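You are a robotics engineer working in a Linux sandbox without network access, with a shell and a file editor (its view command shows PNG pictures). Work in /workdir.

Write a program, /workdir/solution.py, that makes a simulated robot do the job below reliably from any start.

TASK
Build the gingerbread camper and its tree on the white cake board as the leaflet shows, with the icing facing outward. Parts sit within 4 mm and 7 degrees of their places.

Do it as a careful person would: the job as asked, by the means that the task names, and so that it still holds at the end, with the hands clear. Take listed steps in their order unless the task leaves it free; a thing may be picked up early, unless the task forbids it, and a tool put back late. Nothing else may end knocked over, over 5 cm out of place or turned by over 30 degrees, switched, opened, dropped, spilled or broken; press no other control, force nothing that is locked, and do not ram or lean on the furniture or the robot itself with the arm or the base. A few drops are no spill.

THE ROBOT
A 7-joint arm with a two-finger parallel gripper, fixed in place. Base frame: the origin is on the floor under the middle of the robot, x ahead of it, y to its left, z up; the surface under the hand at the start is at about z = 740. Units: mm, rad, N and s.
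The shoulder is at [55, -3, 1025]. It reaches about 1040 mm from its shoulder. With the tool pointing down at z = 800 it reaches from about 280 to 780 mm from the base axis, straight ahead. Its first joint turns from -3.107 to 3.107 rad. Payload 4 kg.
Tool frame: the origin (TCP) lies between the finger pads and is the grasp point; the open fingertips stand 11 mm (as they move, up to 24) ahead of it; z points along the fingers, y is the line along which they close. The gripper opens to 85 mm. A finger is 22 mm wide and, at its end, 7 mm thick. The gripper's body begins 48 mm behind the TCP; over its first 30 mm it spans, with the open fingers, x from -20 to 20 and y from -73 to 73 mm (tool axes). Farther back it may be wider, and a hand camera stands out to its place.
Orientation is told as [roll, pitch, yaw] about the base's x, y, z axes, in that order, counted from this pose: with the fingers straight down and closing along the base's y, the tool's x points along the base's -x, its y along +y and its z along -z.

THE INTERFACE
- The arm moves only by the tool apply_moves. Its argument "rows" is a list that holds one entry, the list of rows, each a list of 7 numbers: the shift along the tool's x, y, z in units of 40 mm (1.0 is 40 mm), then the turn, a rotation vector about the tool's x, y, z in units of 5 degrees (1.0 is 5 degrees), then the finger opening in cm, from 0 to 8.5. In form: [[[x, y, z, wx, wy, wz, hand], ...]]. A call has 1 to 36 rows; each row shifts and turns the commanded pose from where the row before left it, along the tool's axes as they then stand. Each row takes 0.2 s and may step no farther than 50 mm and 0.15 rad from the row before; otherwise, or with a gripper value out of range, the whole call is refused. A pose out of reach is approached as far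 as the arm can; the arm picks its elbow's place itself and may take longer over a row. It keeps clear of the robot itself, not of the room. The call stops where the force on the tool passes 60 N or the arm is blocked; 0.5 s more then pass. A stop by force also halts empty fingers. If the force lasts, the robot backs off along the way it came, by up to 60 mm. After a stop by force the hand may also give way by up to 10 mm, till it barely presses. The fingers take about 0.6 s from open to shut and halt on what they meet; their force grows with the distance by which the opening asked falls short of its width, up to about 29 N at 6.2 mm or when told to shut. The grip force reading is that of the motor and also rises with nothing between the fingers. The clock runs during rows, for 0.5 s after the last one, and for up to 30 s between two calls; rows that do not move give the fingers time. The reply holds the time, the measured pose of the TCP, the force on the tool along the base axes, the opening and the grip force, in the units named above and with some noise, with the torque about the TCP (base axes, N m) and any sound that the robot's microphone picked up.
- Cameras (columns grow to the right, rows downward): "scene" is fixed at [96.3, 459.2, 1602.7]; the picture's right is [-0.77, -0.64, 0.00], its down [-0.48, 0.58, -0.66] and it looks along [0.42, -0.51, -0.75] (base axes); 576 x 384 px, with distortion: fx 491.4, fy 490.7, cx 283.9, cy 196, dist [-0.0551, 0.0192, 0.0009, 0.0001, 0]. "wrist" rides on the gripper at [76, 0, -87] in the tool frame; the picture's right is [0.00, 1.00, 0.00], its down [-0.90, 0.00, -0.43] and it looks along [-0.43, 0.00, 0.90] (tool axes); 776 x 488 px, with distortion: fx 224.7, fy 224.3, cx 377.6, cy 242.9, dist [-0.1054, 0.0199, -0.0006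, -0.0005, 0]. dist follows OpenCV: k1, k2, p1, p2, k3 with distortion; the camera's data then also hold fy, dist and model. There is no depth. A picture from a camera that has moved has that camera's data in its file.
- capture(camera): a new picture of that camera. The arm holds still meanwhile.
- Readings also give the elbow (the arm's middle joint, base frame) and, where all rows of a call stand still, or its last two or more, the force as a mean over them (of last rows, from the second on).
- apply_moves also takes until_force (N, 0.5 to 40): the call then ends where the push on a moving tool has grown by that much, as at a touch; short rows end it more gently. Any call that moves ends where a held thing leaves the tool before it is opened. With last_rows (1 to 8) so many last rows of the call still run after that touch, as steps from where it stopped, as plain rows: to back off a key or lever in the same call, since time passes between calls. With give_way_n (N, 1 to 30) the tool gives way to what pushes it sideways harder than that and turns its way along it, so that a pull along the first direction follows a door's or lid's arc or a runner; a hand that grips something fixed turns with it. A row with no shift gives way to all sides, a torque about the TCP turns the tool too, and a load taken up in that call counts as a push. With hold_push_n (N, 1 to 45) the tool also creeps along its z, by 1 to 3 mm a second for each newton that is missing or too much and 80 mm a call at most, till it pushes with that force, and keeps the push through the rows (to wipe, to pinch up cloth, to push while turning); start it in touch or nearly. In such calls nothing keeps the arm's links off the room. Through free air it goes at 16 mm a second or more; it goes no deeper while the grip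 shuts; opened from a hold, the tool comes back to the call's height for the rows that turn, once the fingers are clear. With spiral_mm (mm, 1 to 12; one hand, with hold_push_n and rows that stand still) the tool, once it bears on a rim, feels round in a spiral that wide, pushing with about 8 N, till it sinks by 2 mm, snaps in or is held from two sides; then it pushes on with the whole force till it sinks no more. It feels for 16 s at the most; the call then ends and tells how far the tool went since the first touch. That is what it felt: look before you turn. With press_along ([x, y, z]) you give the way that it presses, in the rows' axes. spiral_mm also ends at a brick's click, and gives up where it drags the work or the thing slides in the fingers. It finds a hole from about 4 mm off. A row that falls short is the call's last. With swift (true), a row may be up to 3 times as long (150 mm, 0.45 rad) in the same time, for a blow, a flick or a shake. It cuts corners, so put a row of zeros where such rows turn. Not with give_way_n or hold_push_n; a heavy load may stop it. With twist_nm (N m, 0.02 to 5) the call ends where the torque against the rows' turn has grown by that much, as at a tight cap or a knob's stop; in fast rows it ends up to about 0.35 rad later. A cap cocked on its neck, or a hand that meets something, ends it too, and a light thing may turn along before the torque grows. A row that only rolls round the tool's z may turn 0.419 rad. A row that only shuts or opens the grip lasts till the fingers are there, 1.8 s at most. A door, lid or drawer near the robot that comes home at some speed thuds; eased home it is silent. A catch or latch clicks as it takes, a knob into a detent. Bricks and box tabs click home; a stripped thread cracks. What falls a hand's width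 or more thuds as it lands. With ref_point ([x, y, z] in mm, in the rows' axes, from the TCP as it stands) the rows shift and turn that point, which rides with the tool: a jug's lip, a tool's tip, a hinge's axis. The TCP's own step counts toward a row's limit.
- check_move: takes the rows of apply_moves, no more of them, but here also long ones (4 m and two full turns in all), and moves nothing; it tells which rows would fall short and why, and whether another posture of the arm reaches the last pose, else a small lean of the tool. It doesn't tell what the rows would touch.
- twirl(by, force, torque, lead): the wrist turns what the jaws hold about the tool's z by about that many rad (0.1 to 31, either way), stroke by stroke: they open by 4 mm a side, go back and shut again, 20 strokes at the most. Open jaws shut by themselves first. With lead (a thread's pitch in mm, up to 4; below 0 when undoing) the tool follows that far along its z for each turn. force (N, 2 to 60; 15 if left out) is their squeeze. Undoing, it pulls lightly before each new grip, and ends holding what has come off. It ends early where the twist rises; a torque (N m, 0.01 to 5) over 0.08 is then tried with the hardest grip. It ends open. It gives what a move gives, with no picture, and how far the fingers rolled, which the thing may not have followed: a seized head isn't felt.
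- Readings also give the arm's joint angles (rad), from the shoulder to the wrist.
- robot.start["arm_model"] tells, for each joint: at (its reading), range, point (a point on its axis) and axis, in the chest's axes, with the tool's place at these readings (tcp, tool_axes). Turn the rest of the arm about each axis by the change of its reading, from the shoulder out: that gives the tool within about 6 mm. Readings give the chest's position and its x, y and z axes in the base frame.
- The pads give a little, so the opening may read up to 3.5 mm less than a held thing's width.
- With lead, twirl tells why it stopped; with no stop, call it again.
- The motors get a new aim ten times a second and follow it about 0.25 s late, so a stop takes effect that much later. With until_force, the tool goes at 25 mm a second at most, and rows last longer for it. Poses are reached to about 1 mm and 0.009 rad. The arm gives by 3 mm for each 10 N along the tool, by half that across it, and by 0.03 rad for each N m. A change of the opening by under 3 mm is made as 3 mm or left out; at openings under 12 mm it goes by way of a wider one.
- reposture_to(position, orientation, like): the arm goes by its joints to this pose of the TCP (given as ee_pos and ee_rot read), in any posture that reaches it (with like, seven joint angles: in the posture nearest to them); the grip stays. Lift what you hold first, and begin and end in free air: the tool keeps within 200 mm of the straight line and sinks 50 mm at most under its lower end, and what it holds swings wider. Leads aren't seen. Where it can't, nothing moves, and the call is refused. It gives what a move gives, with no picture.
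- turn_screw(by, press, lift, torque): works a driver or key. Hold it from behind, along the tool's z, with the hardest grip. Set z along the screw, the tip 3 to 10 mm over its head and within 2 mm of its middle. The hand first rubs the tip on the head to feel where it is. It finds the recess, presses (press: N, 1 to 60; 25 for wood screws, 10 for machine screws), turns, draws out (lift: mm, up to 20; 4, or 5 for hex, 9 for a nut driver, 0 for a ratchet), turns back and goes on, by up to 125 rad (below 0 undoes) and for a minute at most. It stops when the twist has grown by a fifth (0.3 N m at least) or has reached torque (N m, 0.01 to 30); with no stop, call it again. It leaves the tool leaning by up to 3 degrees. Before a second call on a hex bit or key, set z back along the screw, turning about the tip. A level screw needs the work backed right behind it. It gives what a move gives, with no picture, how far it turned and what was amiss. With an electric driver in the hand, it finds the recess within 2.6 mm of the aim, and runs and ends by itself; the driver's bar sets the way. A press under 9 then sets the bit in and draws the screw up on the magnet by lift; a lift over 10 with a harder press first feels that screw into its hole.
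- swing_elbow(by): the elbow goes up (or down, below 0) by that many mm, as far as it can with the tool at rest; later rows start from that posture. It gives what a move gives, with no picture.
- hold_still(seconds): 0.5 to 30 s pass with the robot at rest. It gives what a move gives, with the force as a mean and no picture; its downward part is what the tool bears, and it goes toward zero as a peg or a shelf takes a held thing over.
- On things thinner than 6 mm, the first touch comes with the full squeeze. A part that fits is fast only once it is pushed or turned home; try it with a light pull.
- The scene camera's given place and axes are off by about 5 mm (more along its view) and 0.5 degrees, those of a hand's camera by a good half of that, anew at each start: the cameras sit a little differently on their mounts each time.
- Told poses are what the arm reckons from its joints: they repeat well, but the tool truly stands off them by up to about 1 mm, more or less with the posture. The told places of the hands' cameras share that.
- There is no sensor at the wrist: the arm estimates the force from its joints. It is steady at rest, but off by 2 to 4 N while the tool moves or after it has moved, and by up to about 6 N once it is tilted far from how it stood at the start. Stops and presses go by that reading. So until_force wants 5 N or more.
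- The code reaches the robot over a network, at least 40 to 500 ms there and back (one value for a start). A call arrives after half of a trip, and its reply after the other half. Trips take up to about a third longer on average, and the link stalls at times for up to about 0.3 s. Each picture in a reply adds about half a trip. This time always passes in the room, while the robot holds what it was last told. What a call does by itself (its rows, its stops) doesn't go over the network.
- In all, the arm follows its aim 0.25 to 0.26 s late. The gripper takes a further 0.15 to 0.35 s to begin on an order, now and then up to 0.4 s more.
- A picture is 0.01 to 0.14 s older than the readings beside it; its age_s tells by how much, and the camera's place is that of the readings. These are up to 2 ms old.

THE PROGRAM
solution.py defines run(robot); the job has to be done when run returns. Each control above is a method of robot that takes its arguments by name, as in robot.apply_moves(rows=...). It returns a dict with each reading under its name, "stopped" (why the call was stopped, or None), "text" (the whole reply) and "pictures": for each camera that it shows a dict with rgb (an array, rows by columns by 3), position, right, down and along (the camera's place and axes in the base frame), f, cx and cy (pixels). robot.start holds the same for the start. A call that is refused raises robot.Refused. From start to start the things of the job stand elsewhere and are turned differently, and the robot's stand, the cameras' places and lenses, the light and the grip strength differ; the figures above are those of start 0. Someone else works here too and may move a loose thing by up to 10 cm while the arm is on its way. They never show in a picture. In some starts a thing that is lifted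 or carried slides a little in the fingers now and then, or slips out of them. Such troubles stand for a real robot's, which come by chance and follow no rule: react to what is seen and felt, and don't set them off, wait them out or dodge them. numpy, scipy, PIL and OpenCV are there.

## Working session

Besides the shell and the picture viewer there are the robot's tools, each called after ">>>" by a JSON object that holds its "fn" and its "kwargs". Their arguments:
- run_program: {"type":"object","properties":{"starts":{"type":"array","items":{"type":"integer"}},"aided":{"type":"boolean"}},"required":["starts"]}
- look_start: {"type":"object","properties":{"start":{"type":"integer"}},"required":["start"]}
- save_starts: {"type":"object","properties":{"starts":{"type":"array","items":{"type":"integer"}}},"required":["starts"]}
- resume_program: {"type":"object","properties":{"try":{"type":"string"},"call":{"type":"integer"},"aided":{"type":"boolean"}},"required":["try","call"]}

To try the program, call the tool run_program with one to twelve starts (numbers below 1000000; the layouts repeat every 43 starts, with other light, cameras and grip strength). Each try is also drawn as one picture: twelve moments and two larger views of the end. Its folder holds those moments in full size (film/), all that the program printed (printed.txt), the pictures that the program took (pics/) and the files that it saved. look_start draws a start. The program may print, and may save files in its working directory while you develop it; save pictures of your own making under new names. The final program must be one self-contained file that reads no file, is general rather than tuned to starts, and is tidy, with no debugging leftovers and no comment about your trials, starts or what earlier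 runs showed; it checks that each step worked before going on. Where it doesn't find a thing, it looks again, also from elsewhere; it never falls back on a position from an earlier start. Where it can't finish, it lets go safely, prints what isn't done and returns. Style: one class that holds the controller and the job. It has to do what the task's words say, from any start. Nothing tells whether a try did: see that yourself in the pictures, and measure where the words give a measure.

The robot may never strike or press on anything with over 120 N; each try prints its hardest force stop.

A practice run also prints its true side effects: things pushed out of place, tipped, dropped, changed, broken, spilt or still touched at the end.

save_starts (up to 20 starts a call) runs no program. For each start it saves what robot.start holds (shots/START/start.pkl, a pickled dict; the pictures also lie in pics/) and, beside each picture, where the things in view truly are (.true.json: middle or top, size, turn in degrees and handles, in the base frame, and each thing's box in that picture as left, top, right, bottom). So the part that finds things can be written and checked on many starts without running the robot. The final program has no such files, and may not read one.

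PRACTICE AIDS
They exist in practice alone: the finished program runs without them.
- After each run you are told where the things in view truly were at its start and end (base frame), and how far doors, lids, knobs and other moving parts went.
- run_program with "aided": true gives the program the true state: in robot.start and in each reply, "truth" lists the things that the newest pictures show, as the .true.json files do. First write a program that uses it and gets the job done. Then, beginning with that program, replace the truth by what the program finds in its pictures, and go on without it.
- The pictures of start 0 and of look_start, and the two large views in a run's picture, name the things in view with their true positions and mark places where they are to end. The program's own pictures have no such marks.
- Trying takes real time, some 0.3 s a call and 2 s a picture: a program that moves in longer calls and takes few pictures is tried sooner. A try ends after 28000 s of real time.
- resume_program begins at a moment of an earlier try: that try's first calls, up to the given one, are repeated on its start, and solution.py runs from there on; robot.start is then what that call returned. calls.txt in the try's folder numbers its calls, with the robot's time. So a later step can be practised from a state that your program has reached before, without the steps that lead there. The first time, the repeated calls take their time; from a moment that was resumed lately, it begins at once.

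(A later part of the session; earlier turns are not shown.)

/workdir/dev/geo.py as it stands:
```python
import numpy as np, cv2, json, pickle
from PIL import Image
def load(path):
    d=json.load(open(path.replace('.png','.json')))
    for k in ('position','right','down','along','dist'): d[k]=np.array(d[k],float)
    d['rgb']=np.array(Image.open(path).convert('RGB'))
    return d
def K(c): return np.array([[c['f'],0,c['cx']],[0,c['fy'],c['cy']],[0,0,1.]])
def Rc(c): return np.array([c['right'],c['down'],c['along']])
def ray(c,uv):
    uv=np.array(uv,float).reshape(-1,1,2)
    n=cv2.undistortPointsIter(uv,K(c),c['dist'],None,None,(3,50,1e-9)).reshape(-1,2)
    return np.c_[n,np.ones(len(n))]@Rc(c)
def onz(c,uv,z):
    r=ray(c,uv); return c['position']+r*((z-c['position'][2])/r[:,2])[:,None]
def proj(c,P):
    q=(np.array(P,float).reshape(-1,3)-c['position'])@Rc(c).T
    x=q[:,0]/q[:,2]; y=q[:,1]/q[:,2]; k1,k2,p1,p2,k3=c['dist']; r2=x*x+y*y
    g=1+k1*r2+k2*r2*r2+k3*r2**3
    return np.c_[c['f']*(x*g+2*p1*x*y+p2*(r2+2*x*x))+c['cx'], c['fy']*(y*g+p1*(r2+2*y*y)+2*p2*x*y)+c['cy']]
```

```bash
cd /workdir; ls runs/003_start0 runs/003_start0/pics | head -150; head -c 3500 runs/003_start0/printed.txt; head -20 runs/003_start0/calls.txt | cut -c1-300
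```

```text
runs/003_start0:
calls.txt
film
film.png
pics
printed.txt
solution.py

runs/003_start0/pics:
000_scene.json
000_scene.png
000_wrist.json
000_wrist.png
002_wrist.json
002_wrist.png
006_wrist.json
006_wrist.png
008_wrist.json
008_wrist.png
011_wrist.json
011_wrist.png
013_wrist.json
013_wrist.png
015_wrist.json
015_wrist.png
018_wrist.json
018_wrist.png
020_wrist.json
020_wrist.png
022_wrist.json
022_wrist.png
024_wrist.json
024_wrist.png
027_wrist.json
027_wrist.png
032_wrist.json
032_wrist.png
034_wrist.json
034_wrist.png
036_wrist.json
036_wrist.png
039_wrist.json
039_wrist.png
041_wrist.json
041_wrist.png
043_wrist.json
043_wrist.png
046_wrist.json
046_wrist.png
048_wrist.json
048_wrist.png
050_wrist.json
050_wrist.png
053_wrist.json
053_wrist.png
055_wrist.json
055_wrist.png
go [ 450 -135 1050] err [-0.2 -0.3 -0.5] [0. 0. 0.] F [0.5, -0.2, -0.3] q [-0.442, 0.262, -0.136, 1.545, 0.037, 1.337, -2.84]
t: 2.9
ee_pos: [449.8, -135.3, 1049.5]
ee_rot: [0.0, 0.0, 0.0]
wrist_force: [0.5, -0.2, -0.3]
ft_torque: [0.15, 0.19, 0.06]
grip_width: 85.1
finger_force: 0.1
joint angles: [-0.442, 0.262, -0.136, 1.545, 0.037, 1.337, -2.84]
elbow: [154.8, -51.0, 1430.8]
joints allow a turn about the tool's z of: [0.175, -6.283]
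chest position: [0.1, -0.1, 1024.8]
chest axes: [[1.0, 0.0, 0.0], [0.0, 1.0, 0.0], [0.0, 0.0, 1.0]]
['stopped', 'text', 't', 'ee_pos', 'ee_rot', 'wrist_force', 'ft_torque', 'grip_width', 'finger_force', 'joint angles', 'elbow', "joints allow a turn about the tool's z of", 'chest position', 'chest axes', 'pictures'] []
taken
go [ 450 -135 1050] err [-0.2 -0.8  0.1] [ 0.06 -0.1  -0.19] F [0.0, -4.7, -3.9] q [-0.611, -0.056, 0.222, 2.501, -1.766, 0.702, -0.808]
go [ 676.1 -135.   998.3] err [ 0.29  0.9  -0.5 ] [-0.2   0.18  0.45] F [-0.8, -2.5, -3.3] q [-0.3, 0.452, 0.098, 2.046, -2.349, 0.522, -0.552]
go [ 788.3  -15.  1003.7] err [ 0.16 -0.6   0.34] [ 0.25 -0.11 -0.47] F [-1.8, -3.9, -3.8] q [0.117, 0.59, 0.222, 1.759, -2.723, 0.284, -0.487]
go [ 788.3 -135.  1003.7] err [0.16 0.7  1.54] [ 0.23 -0.22  0.23] F [-0.1, -2.6, -4.0] q [-0.387, 0.63, -0.15, 1.677, -2.33, 0.267, -0.585]
go [ 788.3 -255.  1003.7] err [ 0.46 -1.6  -0.06] [-0.2   0.18  0.05] F [-1.8, -3.7, -4.1] q [-0.99, 0.911, -0.915, 1.478, -1.761, -0.103, -0.644]
go [ 744.  -255.   925.4] err [ 0.13  1.4  -0.36] [-0.26  0.18  0.07] F [-0.6, -4.6, -3.9] q [-0.733, 0.798, -0.29, 1.7, -2.201, 0.412, -0.433]
go [ 744.  -135.   925.4] err [ 0.63 -1.4   0.24] [ 0.11 -0.1  -0.09] F [-1.5, -3.6, -3.6] q [-0.386, 0.709, -0.099, 1.885, -2.656, 0.522, -0.218]
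go [744.  -15.  925.4] err [-0.27  0.8  -0.06] [ 0.2  -0.11 -0.05] F [-0.9, -4.6, -3.6] q [0.106, 0.679, 0.204, 1.969, -2.937, 0.569, -0.262]
go [709.5 -15.  864.5] err [0.04 0.2  0.54] [-0.14  0.12  0.04] F [-0.9, -4.7, -4.1] q [0.159, 0.799, 0.279, 2.096, -2.962, 0.808, -0.278]
go [ 709.5 -135.   864.5] err [ 0.34  0.1  -0.66] [-0.11  0.18 -0.03] F [0.0, -4.7, -4.3] q [-0.152, 0.819, 0.271, 2.018, -2.606, 0.84, -0.386]
go [ 709.5 -255.   864.5] err [-0.16 -0.5   0.14] [ 0.11 -0.28 -0.09] F [-0.6, -4.2, -4.0] q [-0.417, 0.871, 0.265, 1.834, -2.271, 0.848, -0.555]
go [ 650.  -135.  1013.1] err [-0.01 -0.3   0.01] [ 0.11 -0.28 -0.09] F [-0.8, -4.0, -3.5] q [-0.218, 0.384, 0.236, 2.115, -2.281, 0.571, -0.634]
go [ 500 -109 1000] err [0.1 0.5 1. ] [-0.11  0.11  0.11] F [-0.1, -0.6, -1.2] q [0.171, 0.417, 0.611, 1.543, -0.244, 1.262, -2.663]
go [ 540 -109  880] err [-0.5  0.1  0.3] [0.16 0.13 0.12] F [-0.2, -2.0, 0.7] q [0.157, 0.653, 0.62, 1.609, -0.428, 1.023, -2.861]
go [ 540 -109  830] err [-0.1 -0.8  0.1] [-0.2  -0.06  0.12] F [1.1, -1.4, -0.4] q [0.138, 0.726, 0.585, 1.665, -0.483, 0.897, -2.815]
go [ 520 -109  900] err [-0.3  0.8  0.4] [-0.29 -0.15 -0.39] F [0.2, 0.6, -0.8] q [0.192, 0.588, 0.66, 1.662, -0.405, 1.03, -2.868]
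go [500 200 950] err [ 0.1 -2.   0.8] [ 0.24  0.2  -0.01] F [1.6, 0.1, 0.2] q [0.757, 0.522, 0.534, 1.538, -0.286, 1.161, -2.995]
go [560 230 930] err [-0.2  1.1  0.7] [ 0.24  0.2  -0.01] F [-0.8, -1.9, -0.8] q [0.738, 0.703, 0.583, 1.304, -0.391, 1.246, -2.971]
go [440 170 930] err [ 0.1 -0.1 -0.2] [-0.11 -0.04  0.39] F [0.6, -1.0, -0.5] q [0.876, 0.421, 0.637, 1.803, -0.29, 1.012, -2.946]
go [ 500 -109 1000] err [-1.5  0.2  0.5] [ 0.    0.   -0.17] F [0.5, 0.2, 0.4] q [0.286,1 2.9 s apply_moves
2 3.1 s capture
3 6.5 s apply_moves
4 8.4 s apply_moves
5 8.5 s capture
6 10.4 s apply_moves
7 10.6 s capture
8 11.9 s apply_moves
9 12.0 s capture
10 14.1 s apply_moves
11 14.3 s capture
12 16.6 s apply_moves
13 16.7 s capture
14 18.1 s apply_moves
15 18.2 s capture
16 19.8 s apply_moves
17 19.9 s capture
18 21.0 s apply_moves
19 21.2 s capture
20 22.8 s apply_moves
```

View /workdir/runs/003_start0/film.png

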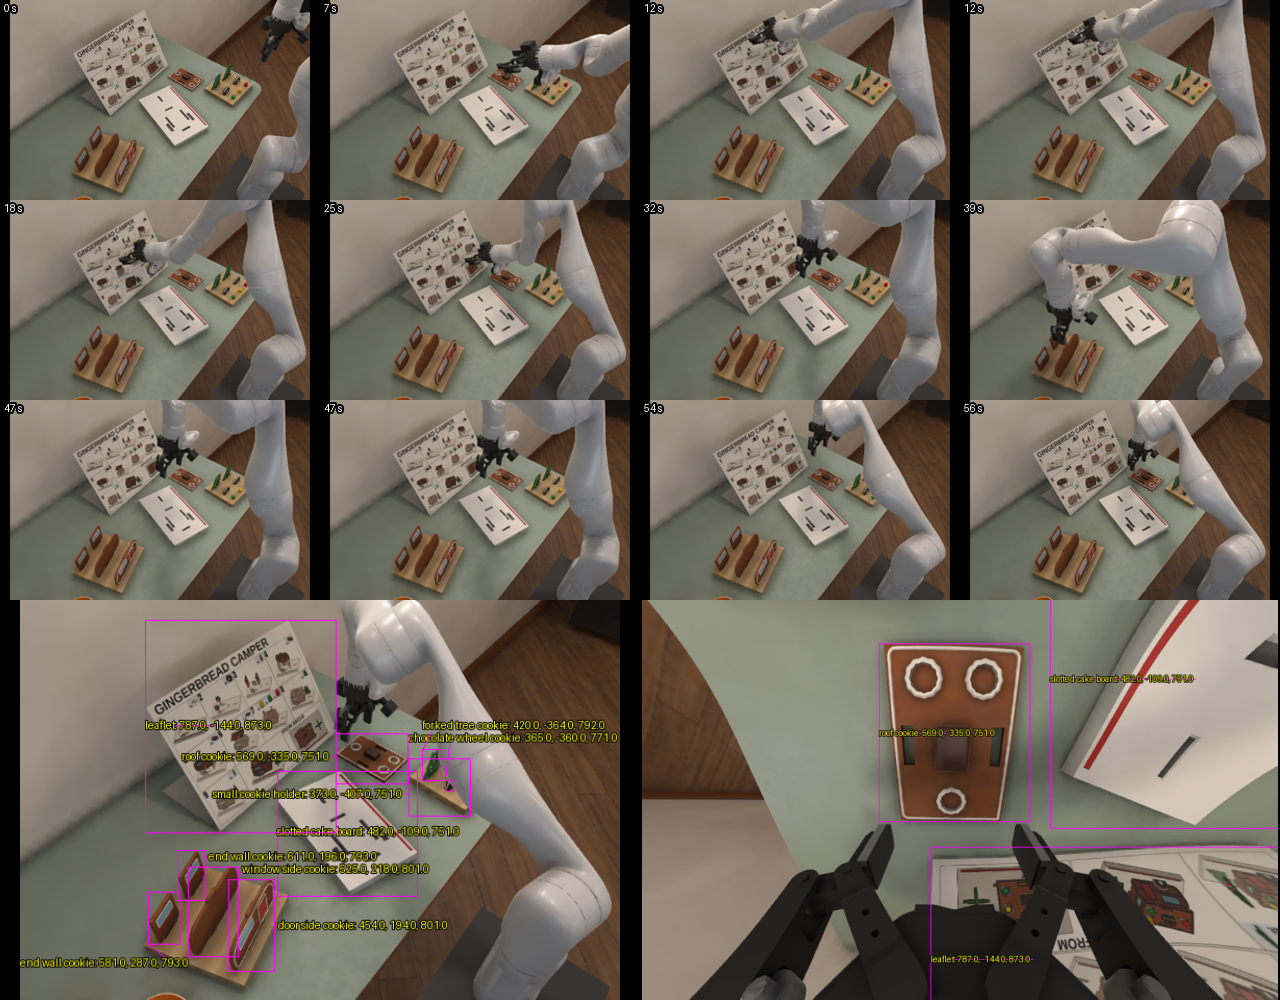

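```bash
cd /workdir; cat > dev/leaf.py <<'E'
import sys; sys.path.insert(0,'/workdir/dev')
from geo import *
ims=[]
for n in (6,8,11,13,15,18,20,22,24,27):
    c=load(f'/workdir/runs/003_start0/pics/{n:03d}_wrist.png')
    ims.append(c)
yaw=np.radians(1); B=np.array([700,-144,740.]); t=np.radians(60)
n0=np.array([np.cos(yaw),np.sin(yaw),0]); y=np.array([-np.sin(yaw),np.cos(yaw),0]); up=n0*np.cos(t)+np.array([0,0,np.sin(t)])
s=4
U,V=np.meshgrid(np.arange(210,-210,-1/s),np.arange(320,-10,-1/s))
P=B+U[...,None]*y+V[...,None]*up
out=np.zeros(U.shape+(3,),np.uint8); best=np.full(U.shape,1e9)
for c in ims[1:]:
    uv=proj(c,P.reshape(-1,3)).reshape(U.shape+(2,)).astype(np.float32)
    d=np.linalg.norm(P-c['position'],axis=2)
    d[(uv[...,1]>270)|(uv[...,1]<0)|(uv[...,0]<0)|(uv[...,0]>775)]=1e9
    w=cv2.remap(c['rgb'],uv[...,0],uv[...,1],cv2.INTER_CUBIC)
    m=d<best; out[m]=w[m]; best[m]=d[m]
Image.fromarray(out).save('/workdir/tmp/leaf.png')
E
python3 dev/leaf.py
```

```text
(no output)
```

View /workdir/tmp/leaf.png

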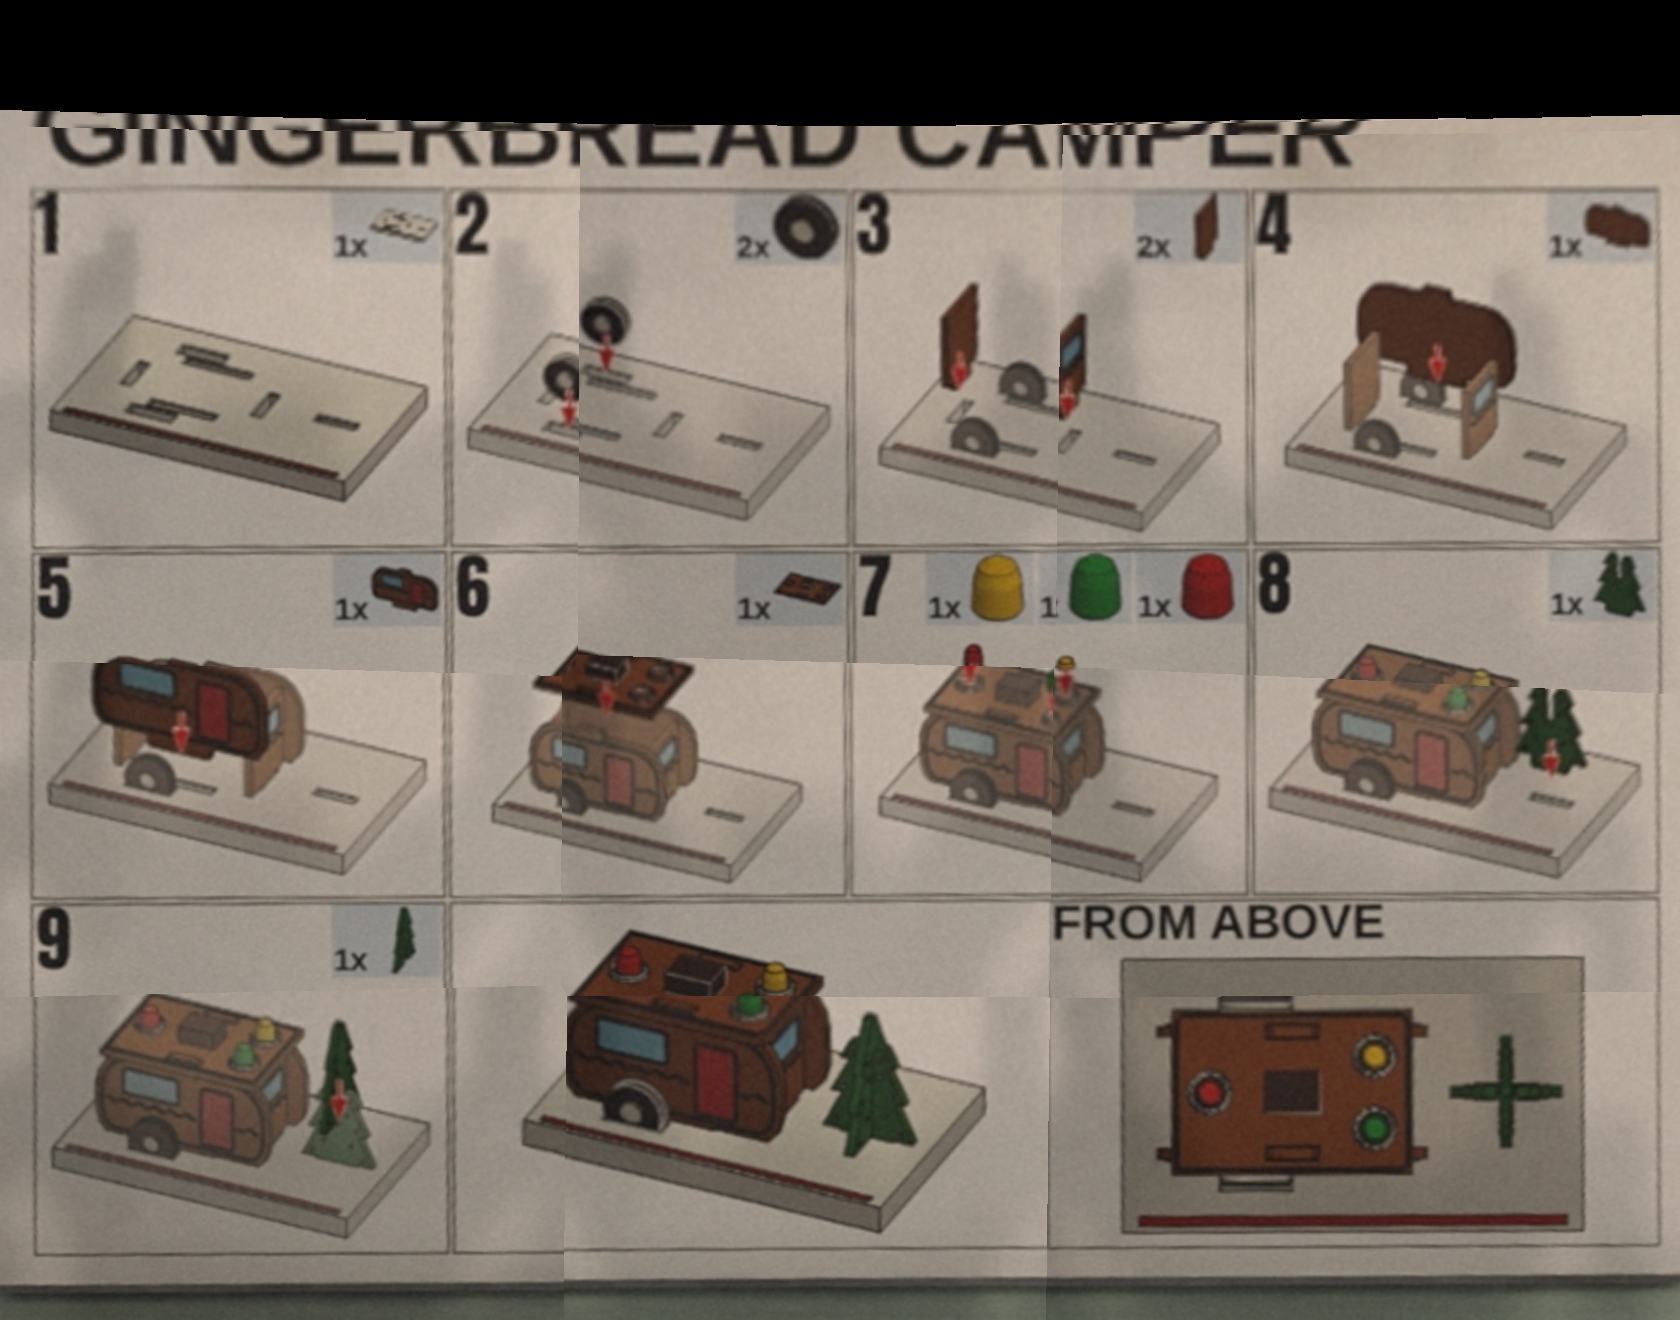

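```bash
cd /workdir; python3 -c "
from PIL import Image
ns=[32,34,39,41,43,48,50,55]
W=Image.new('RGB',(776*2,400*4))
for i,n in enumerate(ns):
    W.paste(Image.open(f'runs/003_start0/pics/{n:03d}_wrist.png').crop((0,0,776,400)),((i%2)*776,(i//2)*400))
W.save('tmp/a.png')
"
```

```text
(no output)
```

View /workdir/tmp/a.png

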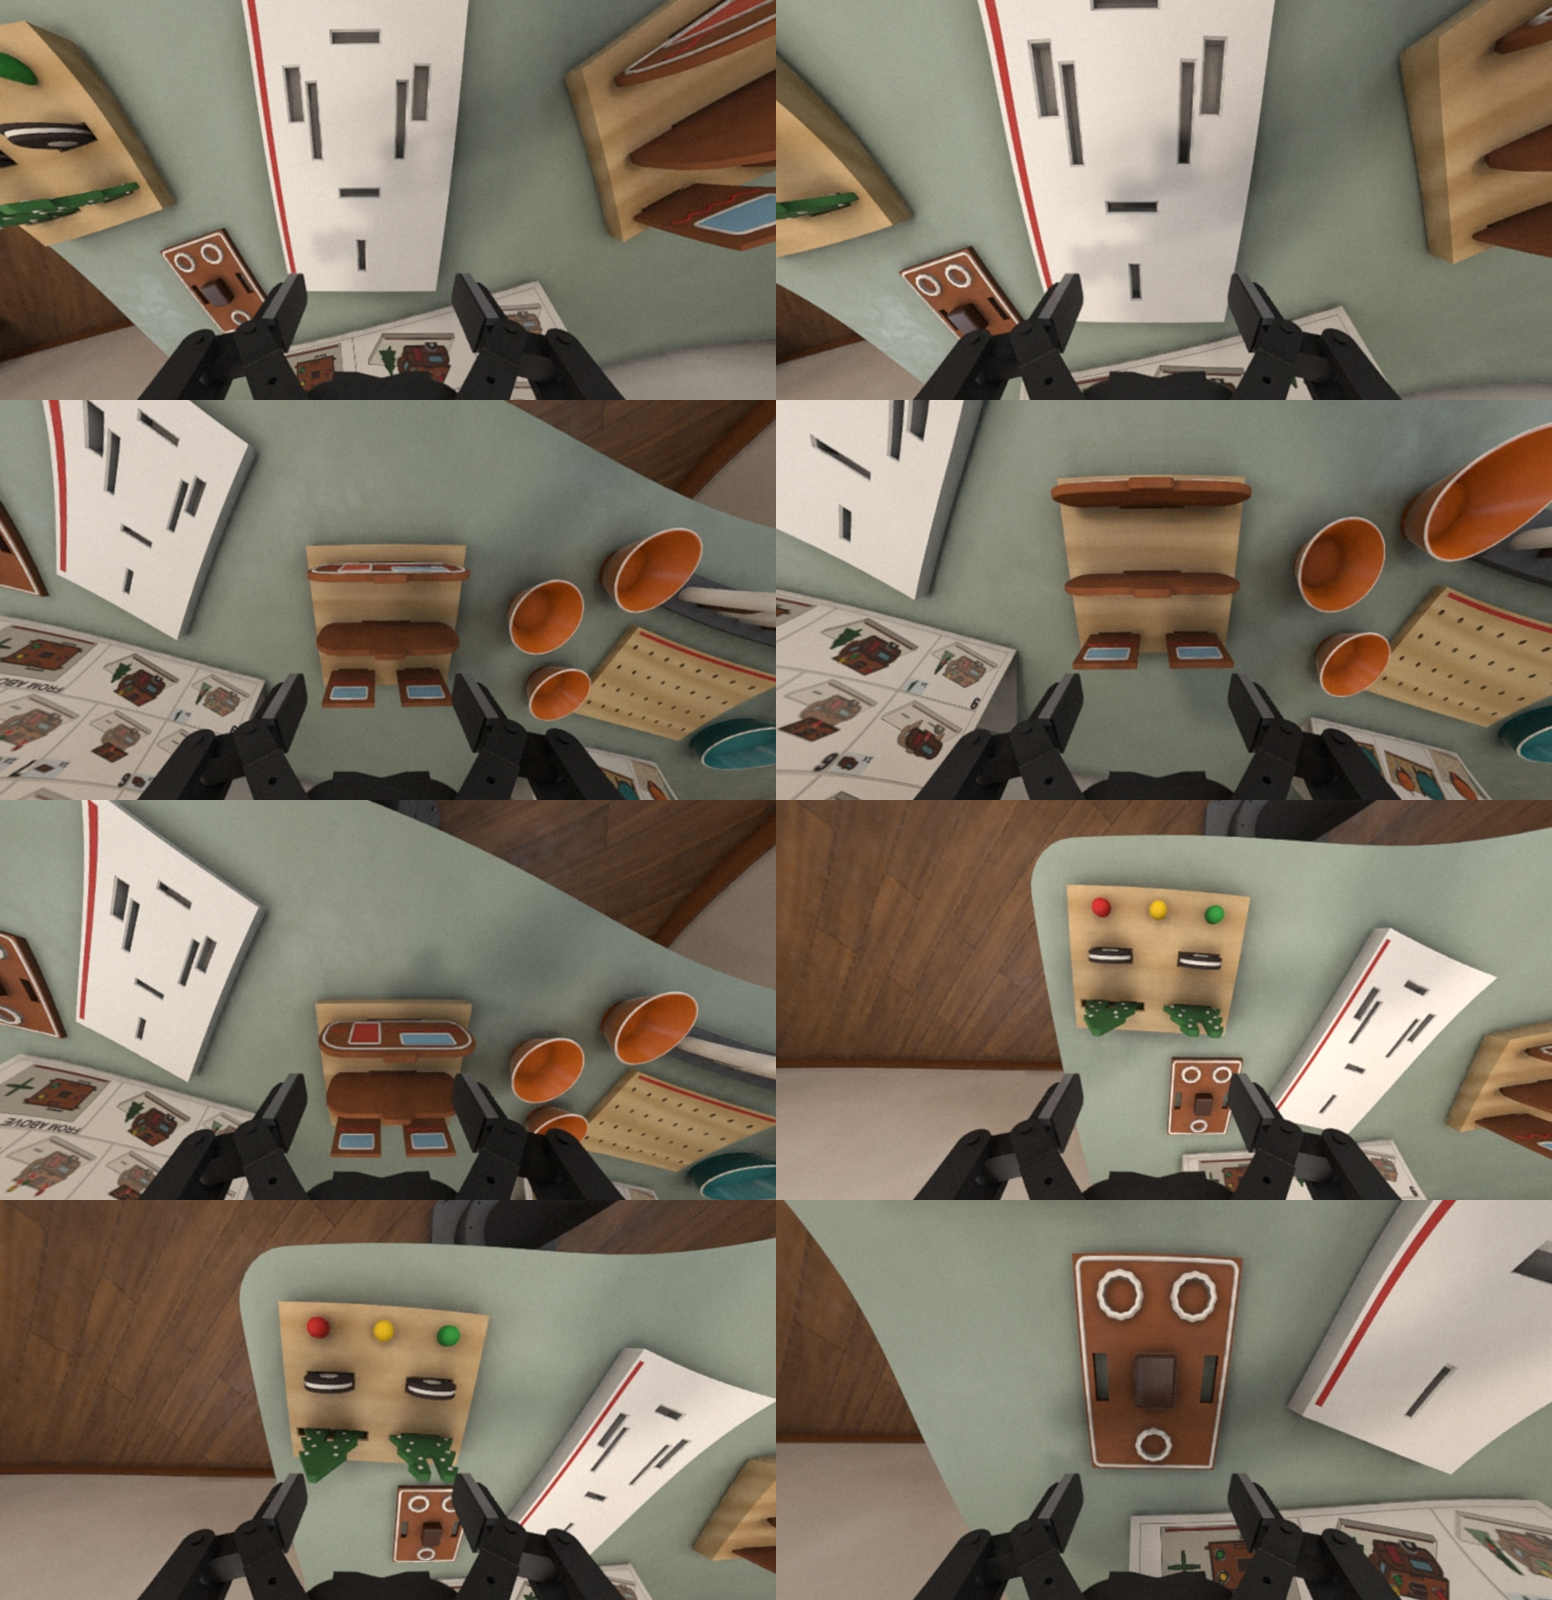

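```bash
cd /workdir; python3 - <<'E'
import json,pickle,numpy as np
for s in range(20):
    T={}
    for c in ('scene','wrist'):
        for t in json.load(open(f'/workdir/shots/{s}/pics/000_{c}.true.json'))['things']:
            T[(t['name'],tuple(t['centre']))]=t
    T=[T[k] for k in sorted(T)]
    def rel(ref,names):
        r=[t for t in T if t['name'].startswith(ref)]
        if not r: return 'none'
        r=r[0]; a=np.radians(r['yaw']); R=np.array([[np.cos(a),np.sin(a)],[-np.sin(a),np.cos(a)]])
        return ' '.join(f"{t['name'][:4]}{np.round(R@(np.array(t['centre'][:2])-r['centre'][:2])).astype(int).tolist()}{(t['yaw']-r['yaw'])%360:.0f}" for t in T if t['name'].split()[0] in names)
    print(s,rel('yellow',('red','green','chocolate','forked','pointed','small')),'|',rel('door',('window','end','large')), [ (t['name'],t['centre'],t['size'],t['yaw']) for t in T if t['name']=='leaflet'])
E
python3 - <<'E'
from PIL import Image
W=Image.new('RGB',(576*3,384*4))
for i in range(9,20):
    k=i-9
    W.paste(Image.open(f'/workdir/shots/{i}/pics/000_scene.png'),((k%3)*576,(k//3)*384))
W.save('/workdir/tmp/a.png')
E
```

```text
0 choc[46, 44]0 choc[-46, 45]0 fork[-45, 100]0 gree[-55, 0]0 poin[47, 100]0 red [54, -1]0 smal[0, 55]0 | end [-49, 150]0 end [47, 150]0 wind[-1, 75]180 []
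1 choc[46, 46]0 choc[-46, 45]0 fork[-45, 100]0 gree[-54, 0]0 poin[46, 100]0 red [56, 0]0 | end [48, 151]0 end [-48, 150]0 larg[0, 75]0 wind[0, 75]180 []
2 choc[46, 45]0 choc[-47, 45]0 fork[-47, 100]0 gree[-55, 0]0 poin[46, 100]0 red [55, 0]0 smal[0, 55]0 | end [48, 150]0 end [-49, 150]0 wind[1, 75]180 []
3 choc[46, 45]0 choc[-46, 45]0 fork[-46, 99]0 gree[-54, 0]0 poin[46, 100]0 red [55, 0]0 smal[0, 55]0 | end [49, 150]0 end [-48, 150]0 wind[0, 75]180 []
4 choc[-47, 44]0 choc[45, 45]0 fork[-47, 100]0 gree[-55, 0]0 poin[45, 100]0 red [55, 0]0 | end [-49, 150]0 end [48, 150]0 larg[0, 75]0 wind[0, 75]180 [('leaflet', [793.0, -2.0, 873.0], [420.0, 193.0, 265.0], -90.0)]
5 choc[46, 46]0 choc[-46, 45]0 fork[-46, 101]0 gree[-54, 0]0 poin[46, 100]0 red [55, 0]0 smal[0, 55]0 | end [48, 150]0 end [-49, 150]0 larg[0, 75]0 wind[0, 75]180 []
6 choc[46, 45]0 choc[-46, 46]0 fork[-45, 100]0 gree[-55, 0]0 poin[47, 100]0 red [55, 0]0 | end [48, 149]0 end [-48, 150]0 larg[0, 75]0 wind[0, 75]180 []
7 choc[46, 45]0 choc[-46, 45]0 fork[-46, 100]0 gree[-55, 0]0 poin[46, 100]0 red [56, 0]0 | end [48, 150]0 end [-48, 150]0 larg[0, 75]0 wind[0, 75]180 []
8 choc[-45, 45]0 choc[46, 44]0 fork[-45, 100]0 gree[-56, 0]0 poin[47, 100]0 red [55, 0]0 smal[0, 55]0 | end [-47, 151]0 end [49, 150]0 wind[0, 74]180 []
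9 choc[47, 45]0 choc[-46, 46]0 fork[-46, 101]0 gree[-56, 1]0 poin[47, 100]0 red [55, 0]0 | end [49, 150]0 end [-48, 150]0 larg[0, 75]0 wind[0, 75]180 []
10 choc[46, 45]0 choc[-47, 44]0 fork[-47, 100]0 gree[-55, 0]0 poin[45, 101]0 red [54, 0]0 smal[-1, 55]0 | end [47, 151]0 end [-49, 150]0 wind[0, 75]180 []
11 choc[46, 45]0 choc[-47, 45]0 fork[-46, 100]0 gree[-56, 0]0 poin[45, 100]0 red [55, 1]0 smal[-1, 55]0 | end [48, 151]0 end [-48, 151]0 wind[0, 76]180 []
12 choc[46, 45]0 choc[-46, 44]0 fork[-46, 99]0 gree[-55, 0]0 poin[46, 100]0 red [55, 0]0 smal[0, 55]0 | end [49, 149]0 end [-47, 150]0 wind[0, 75]180 []
13 choc[47, 45]0 choc[-45, 45]0 fork[-45, 100]0 gree[-55, -1]0 poin[46, 100]0 red [56, 0]0 | end [50, 150]0 end [-47, 150]0 larg[0, 75]0 wind[0, 75]180 []
14 choc[45, 46]0 choc[-47, 45]0 fork[-47, 100]0 gree[-55, 0]0 poin[45, 101]0 red [54, 1]0 | end [49, 150]0 end [-47, 150]0 larg[0, 75]0 wind[0, 75]180 []
15 choc[47, 45]0 choc[-45, 44]0 fork[-46, 100]0 gree[-55, 0]0 poin[47, 100]0 red [55, 0]0 smal[0, 55]0 | end [47, 150]0 end [-50, 149]0 wind[-1, 74]180 [('leaflet', [579.0, -496.0, 873.0], [420.0, 193.0, 265.0], -143.0)]
16 choc[46, 44]0 choc[-46, 45]0 fork[-46, 99]0 gree[-55, -1]0 poin[46, 99]0 red [55, 0]0 smal[0, 54]0 | end [49, 150]0 end [-47, 150]0 wind[1, 75]180 []
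17 choc[46, 45]0 choc[-46, 46]0 fork[-46, 100]0 gree[-55, 1]0 poin[46, 99]0 red [55, 0]0 smal[0, 55]0 | end [49, 150]0 end [-48, 150]0 wind[0, 75]180 []
18 choc[46, 44]0 choc[-46, 45]0 fork[-46, 99]0 gree[-55, 0]0 poin[46, 100]0 red [55, 0]0 | end [46, 151]0 end [-49, 150]0 larg[-1, 76]0 wind[-1, 76]180 []
19 choc[46, 46]0 choc[-46, 45]0 fork[-46, 100]0 gree[-55, -1]0 poin[45, 101]0 red [55, 1]0 smal[-1, 55]0 | end [48, 150]0 end [-47, 151]0 larg[1, 75]0 wind[1, 75]180 []
```

View /workdir/tmp/a.png

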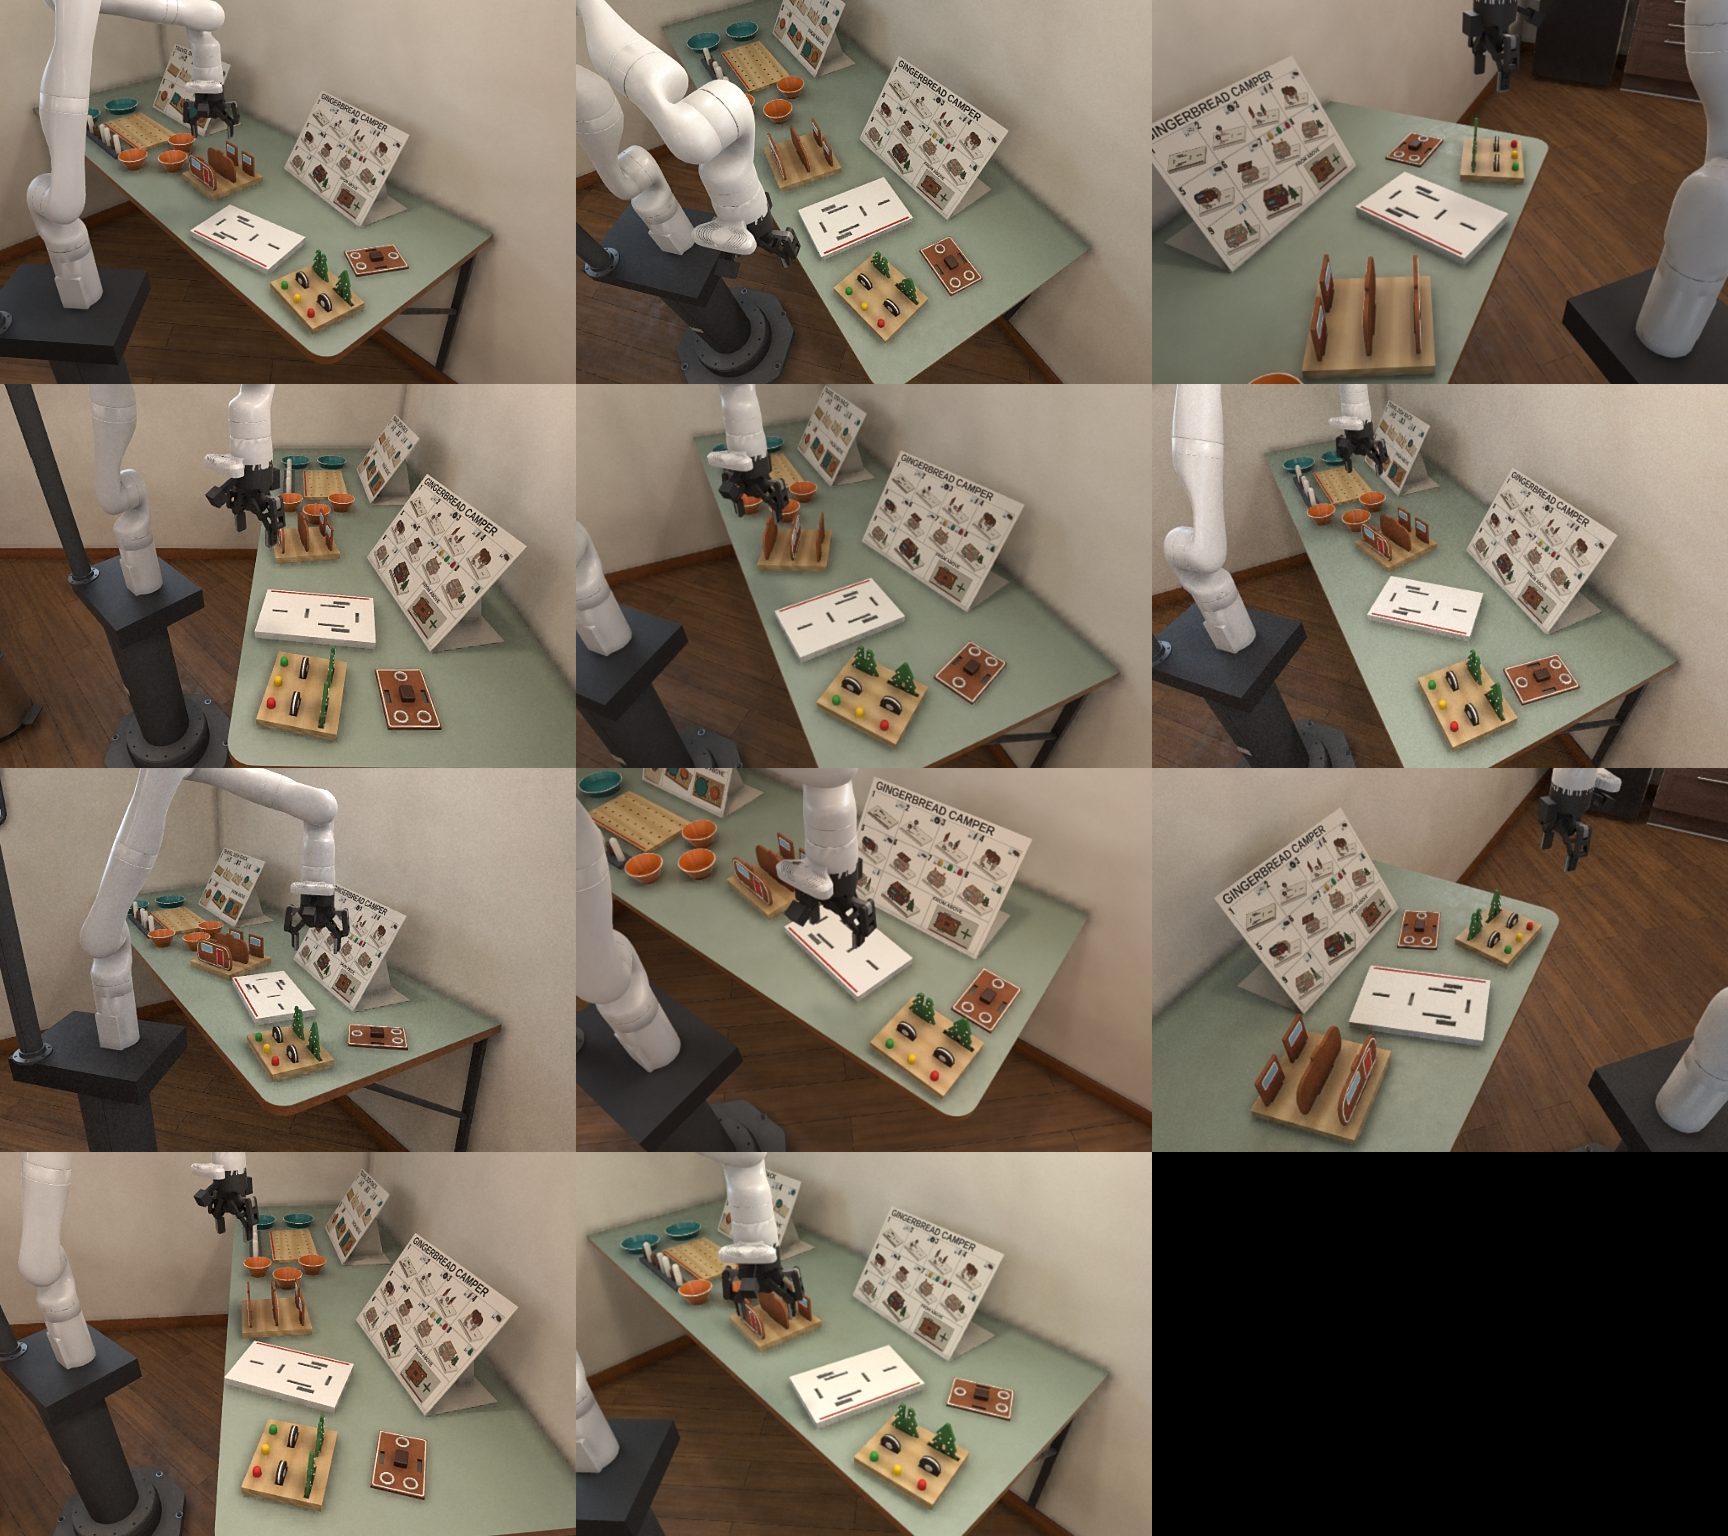

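```bash
cd /workdir; cat > dev/truth.py <<'E'
import json,numpy as np
def rz(a): return np.array([[np.cos(a),-np.sin(a)],[np.sin(a),np.cos(a)]])
def truth(s):
    T={}
    for c in ('scene','wrist'):
        for t in json.load(open(f'/workdir/shots/{s}/pics/000_{c}.true.json'))['things']:
            T[t['name']]=t
    f=lambda n:np.array([*T[n]['centre'][:2],np.radians(T[n]['yaw'])])
    y=f('yellow gumdrop'); sm=np.r_[y[:2]+rz(y[2])@[0,55],y[2]]
    w=f('window side cookie'); lg=np.r_[w[:2],w[2]-np.pi]
    return dict(board=f('slotted cake board'),roof=f('roof cookie'),small=sm,large=lg)
E
python3 - <<'E'
import sys; sys.path.insert(0,'/workdir/dev')
from truth import *
import pickle
for s in range(20):
    t=truth(s); S=np.array([60,0])
    def r(k,p): return np.linalg.norm(t[k][:2]+rz(t[k][2])@p-S)
    am=pickle.load(open(f'/workdir/shots/{s}/start.pkl','rb'))['arm_model']
    P=np.array(am['point'])
    print(s,'roof %.0f'%r('roof',[0,0]),'endw %.0f %.0f'%(r('large',[48,75]),r('large',[-48,75])),'trees %.0f %.0f'%(r('small',[46,45]),r('small',[-46,45])),'gum %.0f'%r('small',[0,-55]),'tree slot %.0f'%r('board',[95,0]),'ends %.0f %.0f'%(r('board',[-95,0]),r('board',[25,0])),P[0],np.round([np.linalg.norm(P[3]-P[1]),np.linalg.norm(P[5]-P[3]),np.linalg.norm(am['tcp']-P[5])],1))
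E
cat > dev/base.py <<'E'
import numpy as np, cv2, time
from scipy.spatial.transform import Rotation as Rot
R0=np.diag([-1.,1.,-1.])
def rot_of(e): return Rot.from_euler('xyz',e).as_matrix()@R0
def eul_of(R): return Rot.from_matrix(R@R0).as_euler('xyz')
def down(yaw,pitch=0,roll=0): return rot_of(np.radians([roll,pitch,yaw]))
class Arm:
    def __init__(s,robot):
        s.r=robot; s.last=robot.start; s.sync(); s.g=min(8.5,robot.start['grip_width']/10)
    def sync(s):
        s.p=np.array(s.last['ee_pos'],float); s.R=rot_of(s.last['ee_rot'])
    def rows(s,p,R,step=40,rstep=.13,g=None):
        g=s.g if g is None else g
        rv=Rot.from_matrix(s.R.T@R).as_rotvec(); d=np.array(p,float)-s.p
        n=max(1,int(np.ceil(np.linalg.norm(d)/step)),int(np.ceil(np.linalg.norm(rv)/rstep)))
        out=[]; Rk=s.R
        for i in range(n):
            out.append([*(Rk.T@d/n/40),*(np.degrees(rv)/n/5),g]); Rk=Rk@Rot.from_rotvec(rv/n).as_matrix()
        return [[float(v) for v in r] for r in out]
    def go(s,p,R=None,step=40,g=None,**kw):
        R=s.R if R is None else R
        rows=s.rows(p,R,step,g=g)
        if g is not None: s.g=g
        for i in range(0,len(rows),36):
            s.last=s.r.apply_moves(rows=[rows[i:i+36]],**kw)
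            if s.last['stopped']: print('STOP',s.last['stopped']); break
        s.p=np.array(p,float); s.R=R
        s.rep('go')
        if s.last['stopped']: s.sync()
        return s.last
    def rep(s,w):
        m=np.array(s.last['ee_pos']); Rm=rot_of(s.last['ee_rot'])
        print(w,np.round(s.p,1),'err',np.round(m-s.p,2),np.round(np.degrees(Rot.from_matrix(Rm@s.R.T).as_rotvec()),2),'F',s.last['wrist_force'],'w',s.last['grip_width'],s.last['finger_force'],'q',s.last['joint angles'])
    def cam(s,c,R,**kw):
        s.go(np.array(c,float)-R@np.array([76,0,-87.]),R,**kw)
        s.last=s.r.hold_still(seconds=0.5); s.rep('  hold')
        return s.r.capture(camera='wrist')
E
cat dev/base.py > solution.py; cat >> solution.py <<'E'
def rz(a): return Rot.from_euler('z',a,degrees=True).as_matrix()
def run(robot):
    a=Arm(robot)
    a.go([482,-109,1000],down(0))
    a.go([482,-109,900],down(27))
    for k in range(3):
        a.last=robot.hold_still(seconds=0.5); a.rep('hold')
    for d in (.2,.2,.2,.5,.5,-.5,-.5,-.2,-.2,-.2):
        a.go(a.p+[d,d,d])
    print(robot.check_move(rows=[[[0,0,0,0,0,-30,8.5],[0,0,0,0,0,-30,8.5],[0,0,0,0,0,-30,8.5],[-10,0,0,0,0,0,8.5]]]))
    B=np.array([482,-109,0.]); 
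    for yw in (27,72,117,162,207,252,297):
        R=down(yw)
        a.cam(B+rz(yw)@[-30,0,0]+[0,0,960],R)
        a.cam(B+rz(-18)@[-35,0,0]+rz(yw)@[-20,0,0]+[0,0,885],R)
    for yw in (252,162,72):
        a.cam(B+rz(-18)@[80,0,0]+rz(yw)@[-10,0,0]+[0,0,885],down(yw))
    a.go([482,-109,1000],down(72))
    H=np.array([525,218,0.])
    a.cam(H+rz(-72)@[-70,0,1000],down(-72+0+180+180-270+0)) if 0 else None
    a.cam(H+rz(-72)@[90,0,1010],down(108))
    a.cam(H+rz(-72)@[90,-75,980],down(108))
    a.cam(H+rz(-72)@[90,75,980],down(108))
    a.cam(H+rz(-72)@[0,90,1010],down(198))
    a.go([482,150,1020],down(108))
    a.go([400,180,1000],down(30))
    a.cam(H+rz(-72)@[0,-180,900],down(18,-35))
    a.cam(H+rz(-72)@[0,-40,1000],down(18,-10))
    a.go([450,-100,1050],down(10))
    S=np.array([373,-407,0.])
    a.go([373,-407,1000],down(-3))
    a.cam(S+rz(-93)@[0,-110,900],down(-3,-30))
    a.cam(S+rz(-93)@[46,-60,920],down(-3,-30))
    a.cam(S+rz(-93)@[-46,-60,920],down(-3,-30))
    a.go([373,-407,1000],down(-3))
    a.cam(S+rz(-93)@[70,0,970],down(87))
    a.cam(S+rz(-93)@[110,45,960],down(87))
    a.cam(S+rz(-93)@[0,30,970],down(177))
    a.cam(S+rz(-93)@[0,90,970],down(177))
    a.cam(S+rz(-93)@[-70,0,970],down(267))
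    a.go([569,-335,950],down(267))
    Q=np.array([569,-335,0.])
    for yw in (269,179,89,-1):
        a.cam(Q+rz(yw)@[-40,0,880],down(yw))
    for g in (6,4,3,2,1.2,.7,0):
        a.go(a.p,g=g); a.go(a.p); robot.capture(camera='wrist')
E
```

```text
0 roof 609 endw 585 595 trees 578 512 gum 479 tree slot 531 ends 341 461 [  60.     0.  -128.4] [420.7 314.4 309.5]
1 roof 812 endw 632 652 trees 671 613 gum 567 tree slot 665 ends 495 601 [  60.     0.  -128.4] [420.8 314.5 309.5]
2 roof 439 endw 648 700 trees 683 634 gum 576 tree slot 635 ends 664 639 [  60.     0.  -128.4] [420.7 314.4 309.5]
3 roof 649 endw 619 648 trees 613 543 gum 517 tree slot 551 ends 381 486 [  60.     0.  -128.4] [420.8 314.4 309.5]
4 roof 614 endw 563 584 trees 561 490 gum 468 tree slot 487 ends 427 457 [  60.     0.  -128.4] [420.8 314.4 309.5]
5 roof 715 endw 633 686 trees 554 510 gum 446 tree slot 623 ends 439 555 [  60.     0.  -128.4] [420.8 314.4 309.5]
6 roof 838 endw 617 665 trees 616 572 gum 507 tree slot 601 ends 556 578 [  60.     0.  -128.4] [420.7 314.4 309.5]
7 roof 756 endw 675 693 trees 627 556 gum 533 tree slot 582 ends 627 592 [  60.     0.  -128.4] [420.8 314.4 309.5]
8 roof 721 endw 522 523 trees 645 566 gum 561 tree slot 386 ends 544 441 [  60.     0.  -128.4] [420.8 314.4 309.5]
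9 roof 750 endw 683 718 trees 633 585 gum 525 tree slot 496 ends 423 461 [  60.     0.  -128.4] [420.8 314.5 309.5]
10 roof 745 endw 491 518 trees 641 564 gum 553 tree slot 586 ends 405 518 [  60.     0.  -128.4] [420.8 314.4 309.5]
11 roof 743 endw 566 558 trees 648 572 gum 560 tree slot 406 ends 595 476 [  60.     0.  -128.4] [420.8 314.4 309.5]
12 roof 754 endw 566 590 trees 648 607 gum 538 tree slot 408 ends 595 476 [  60.     0.  -128.4] [420.8 314.4 309.5]
13 roof 859 endw 579 638 trees 711 624 gum 641 tree slot 471 ends 648 535 [  60.     0.  -128.4] [420.7 314.4 309.5]
14 roof 772 endw 631 639 trees 678 619 gum 575 tree slot 590 ends 424 527 [  60.     0.  -128.4] [420.8 314.4 309.5]
15 roof 647 endw 607 629 trees 490 447 gum 381 tree slot 428 ends 471 435 [  60.     0.  -128.4] [420.8 314.4 309.5]
16 roof 717 endw 599 636 trees 622 557 gum 524 tree slot 497 ends 481 482 [  60.     0.  -128.4] [420.7 314.5 309.5]
17 roof 712 endw 733 749 trees 624 591 gum 514 tree slot 635 ends 453 567 [  60.     0.  -128.4] [420.7 314.5 309.5]
18 roof 871 endw 631 651 trees 739 713 gum 629 tree slot 492 ends 677 560 [  60.     0.  -128.4] [420.8 314.5 309.5]
19 roof 858 endw 629 657 trees 724 653 gum 629 tree slot 680 ends 491 611 [  60.     0.  -128.4] [420.8 314.4 309.5]
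```

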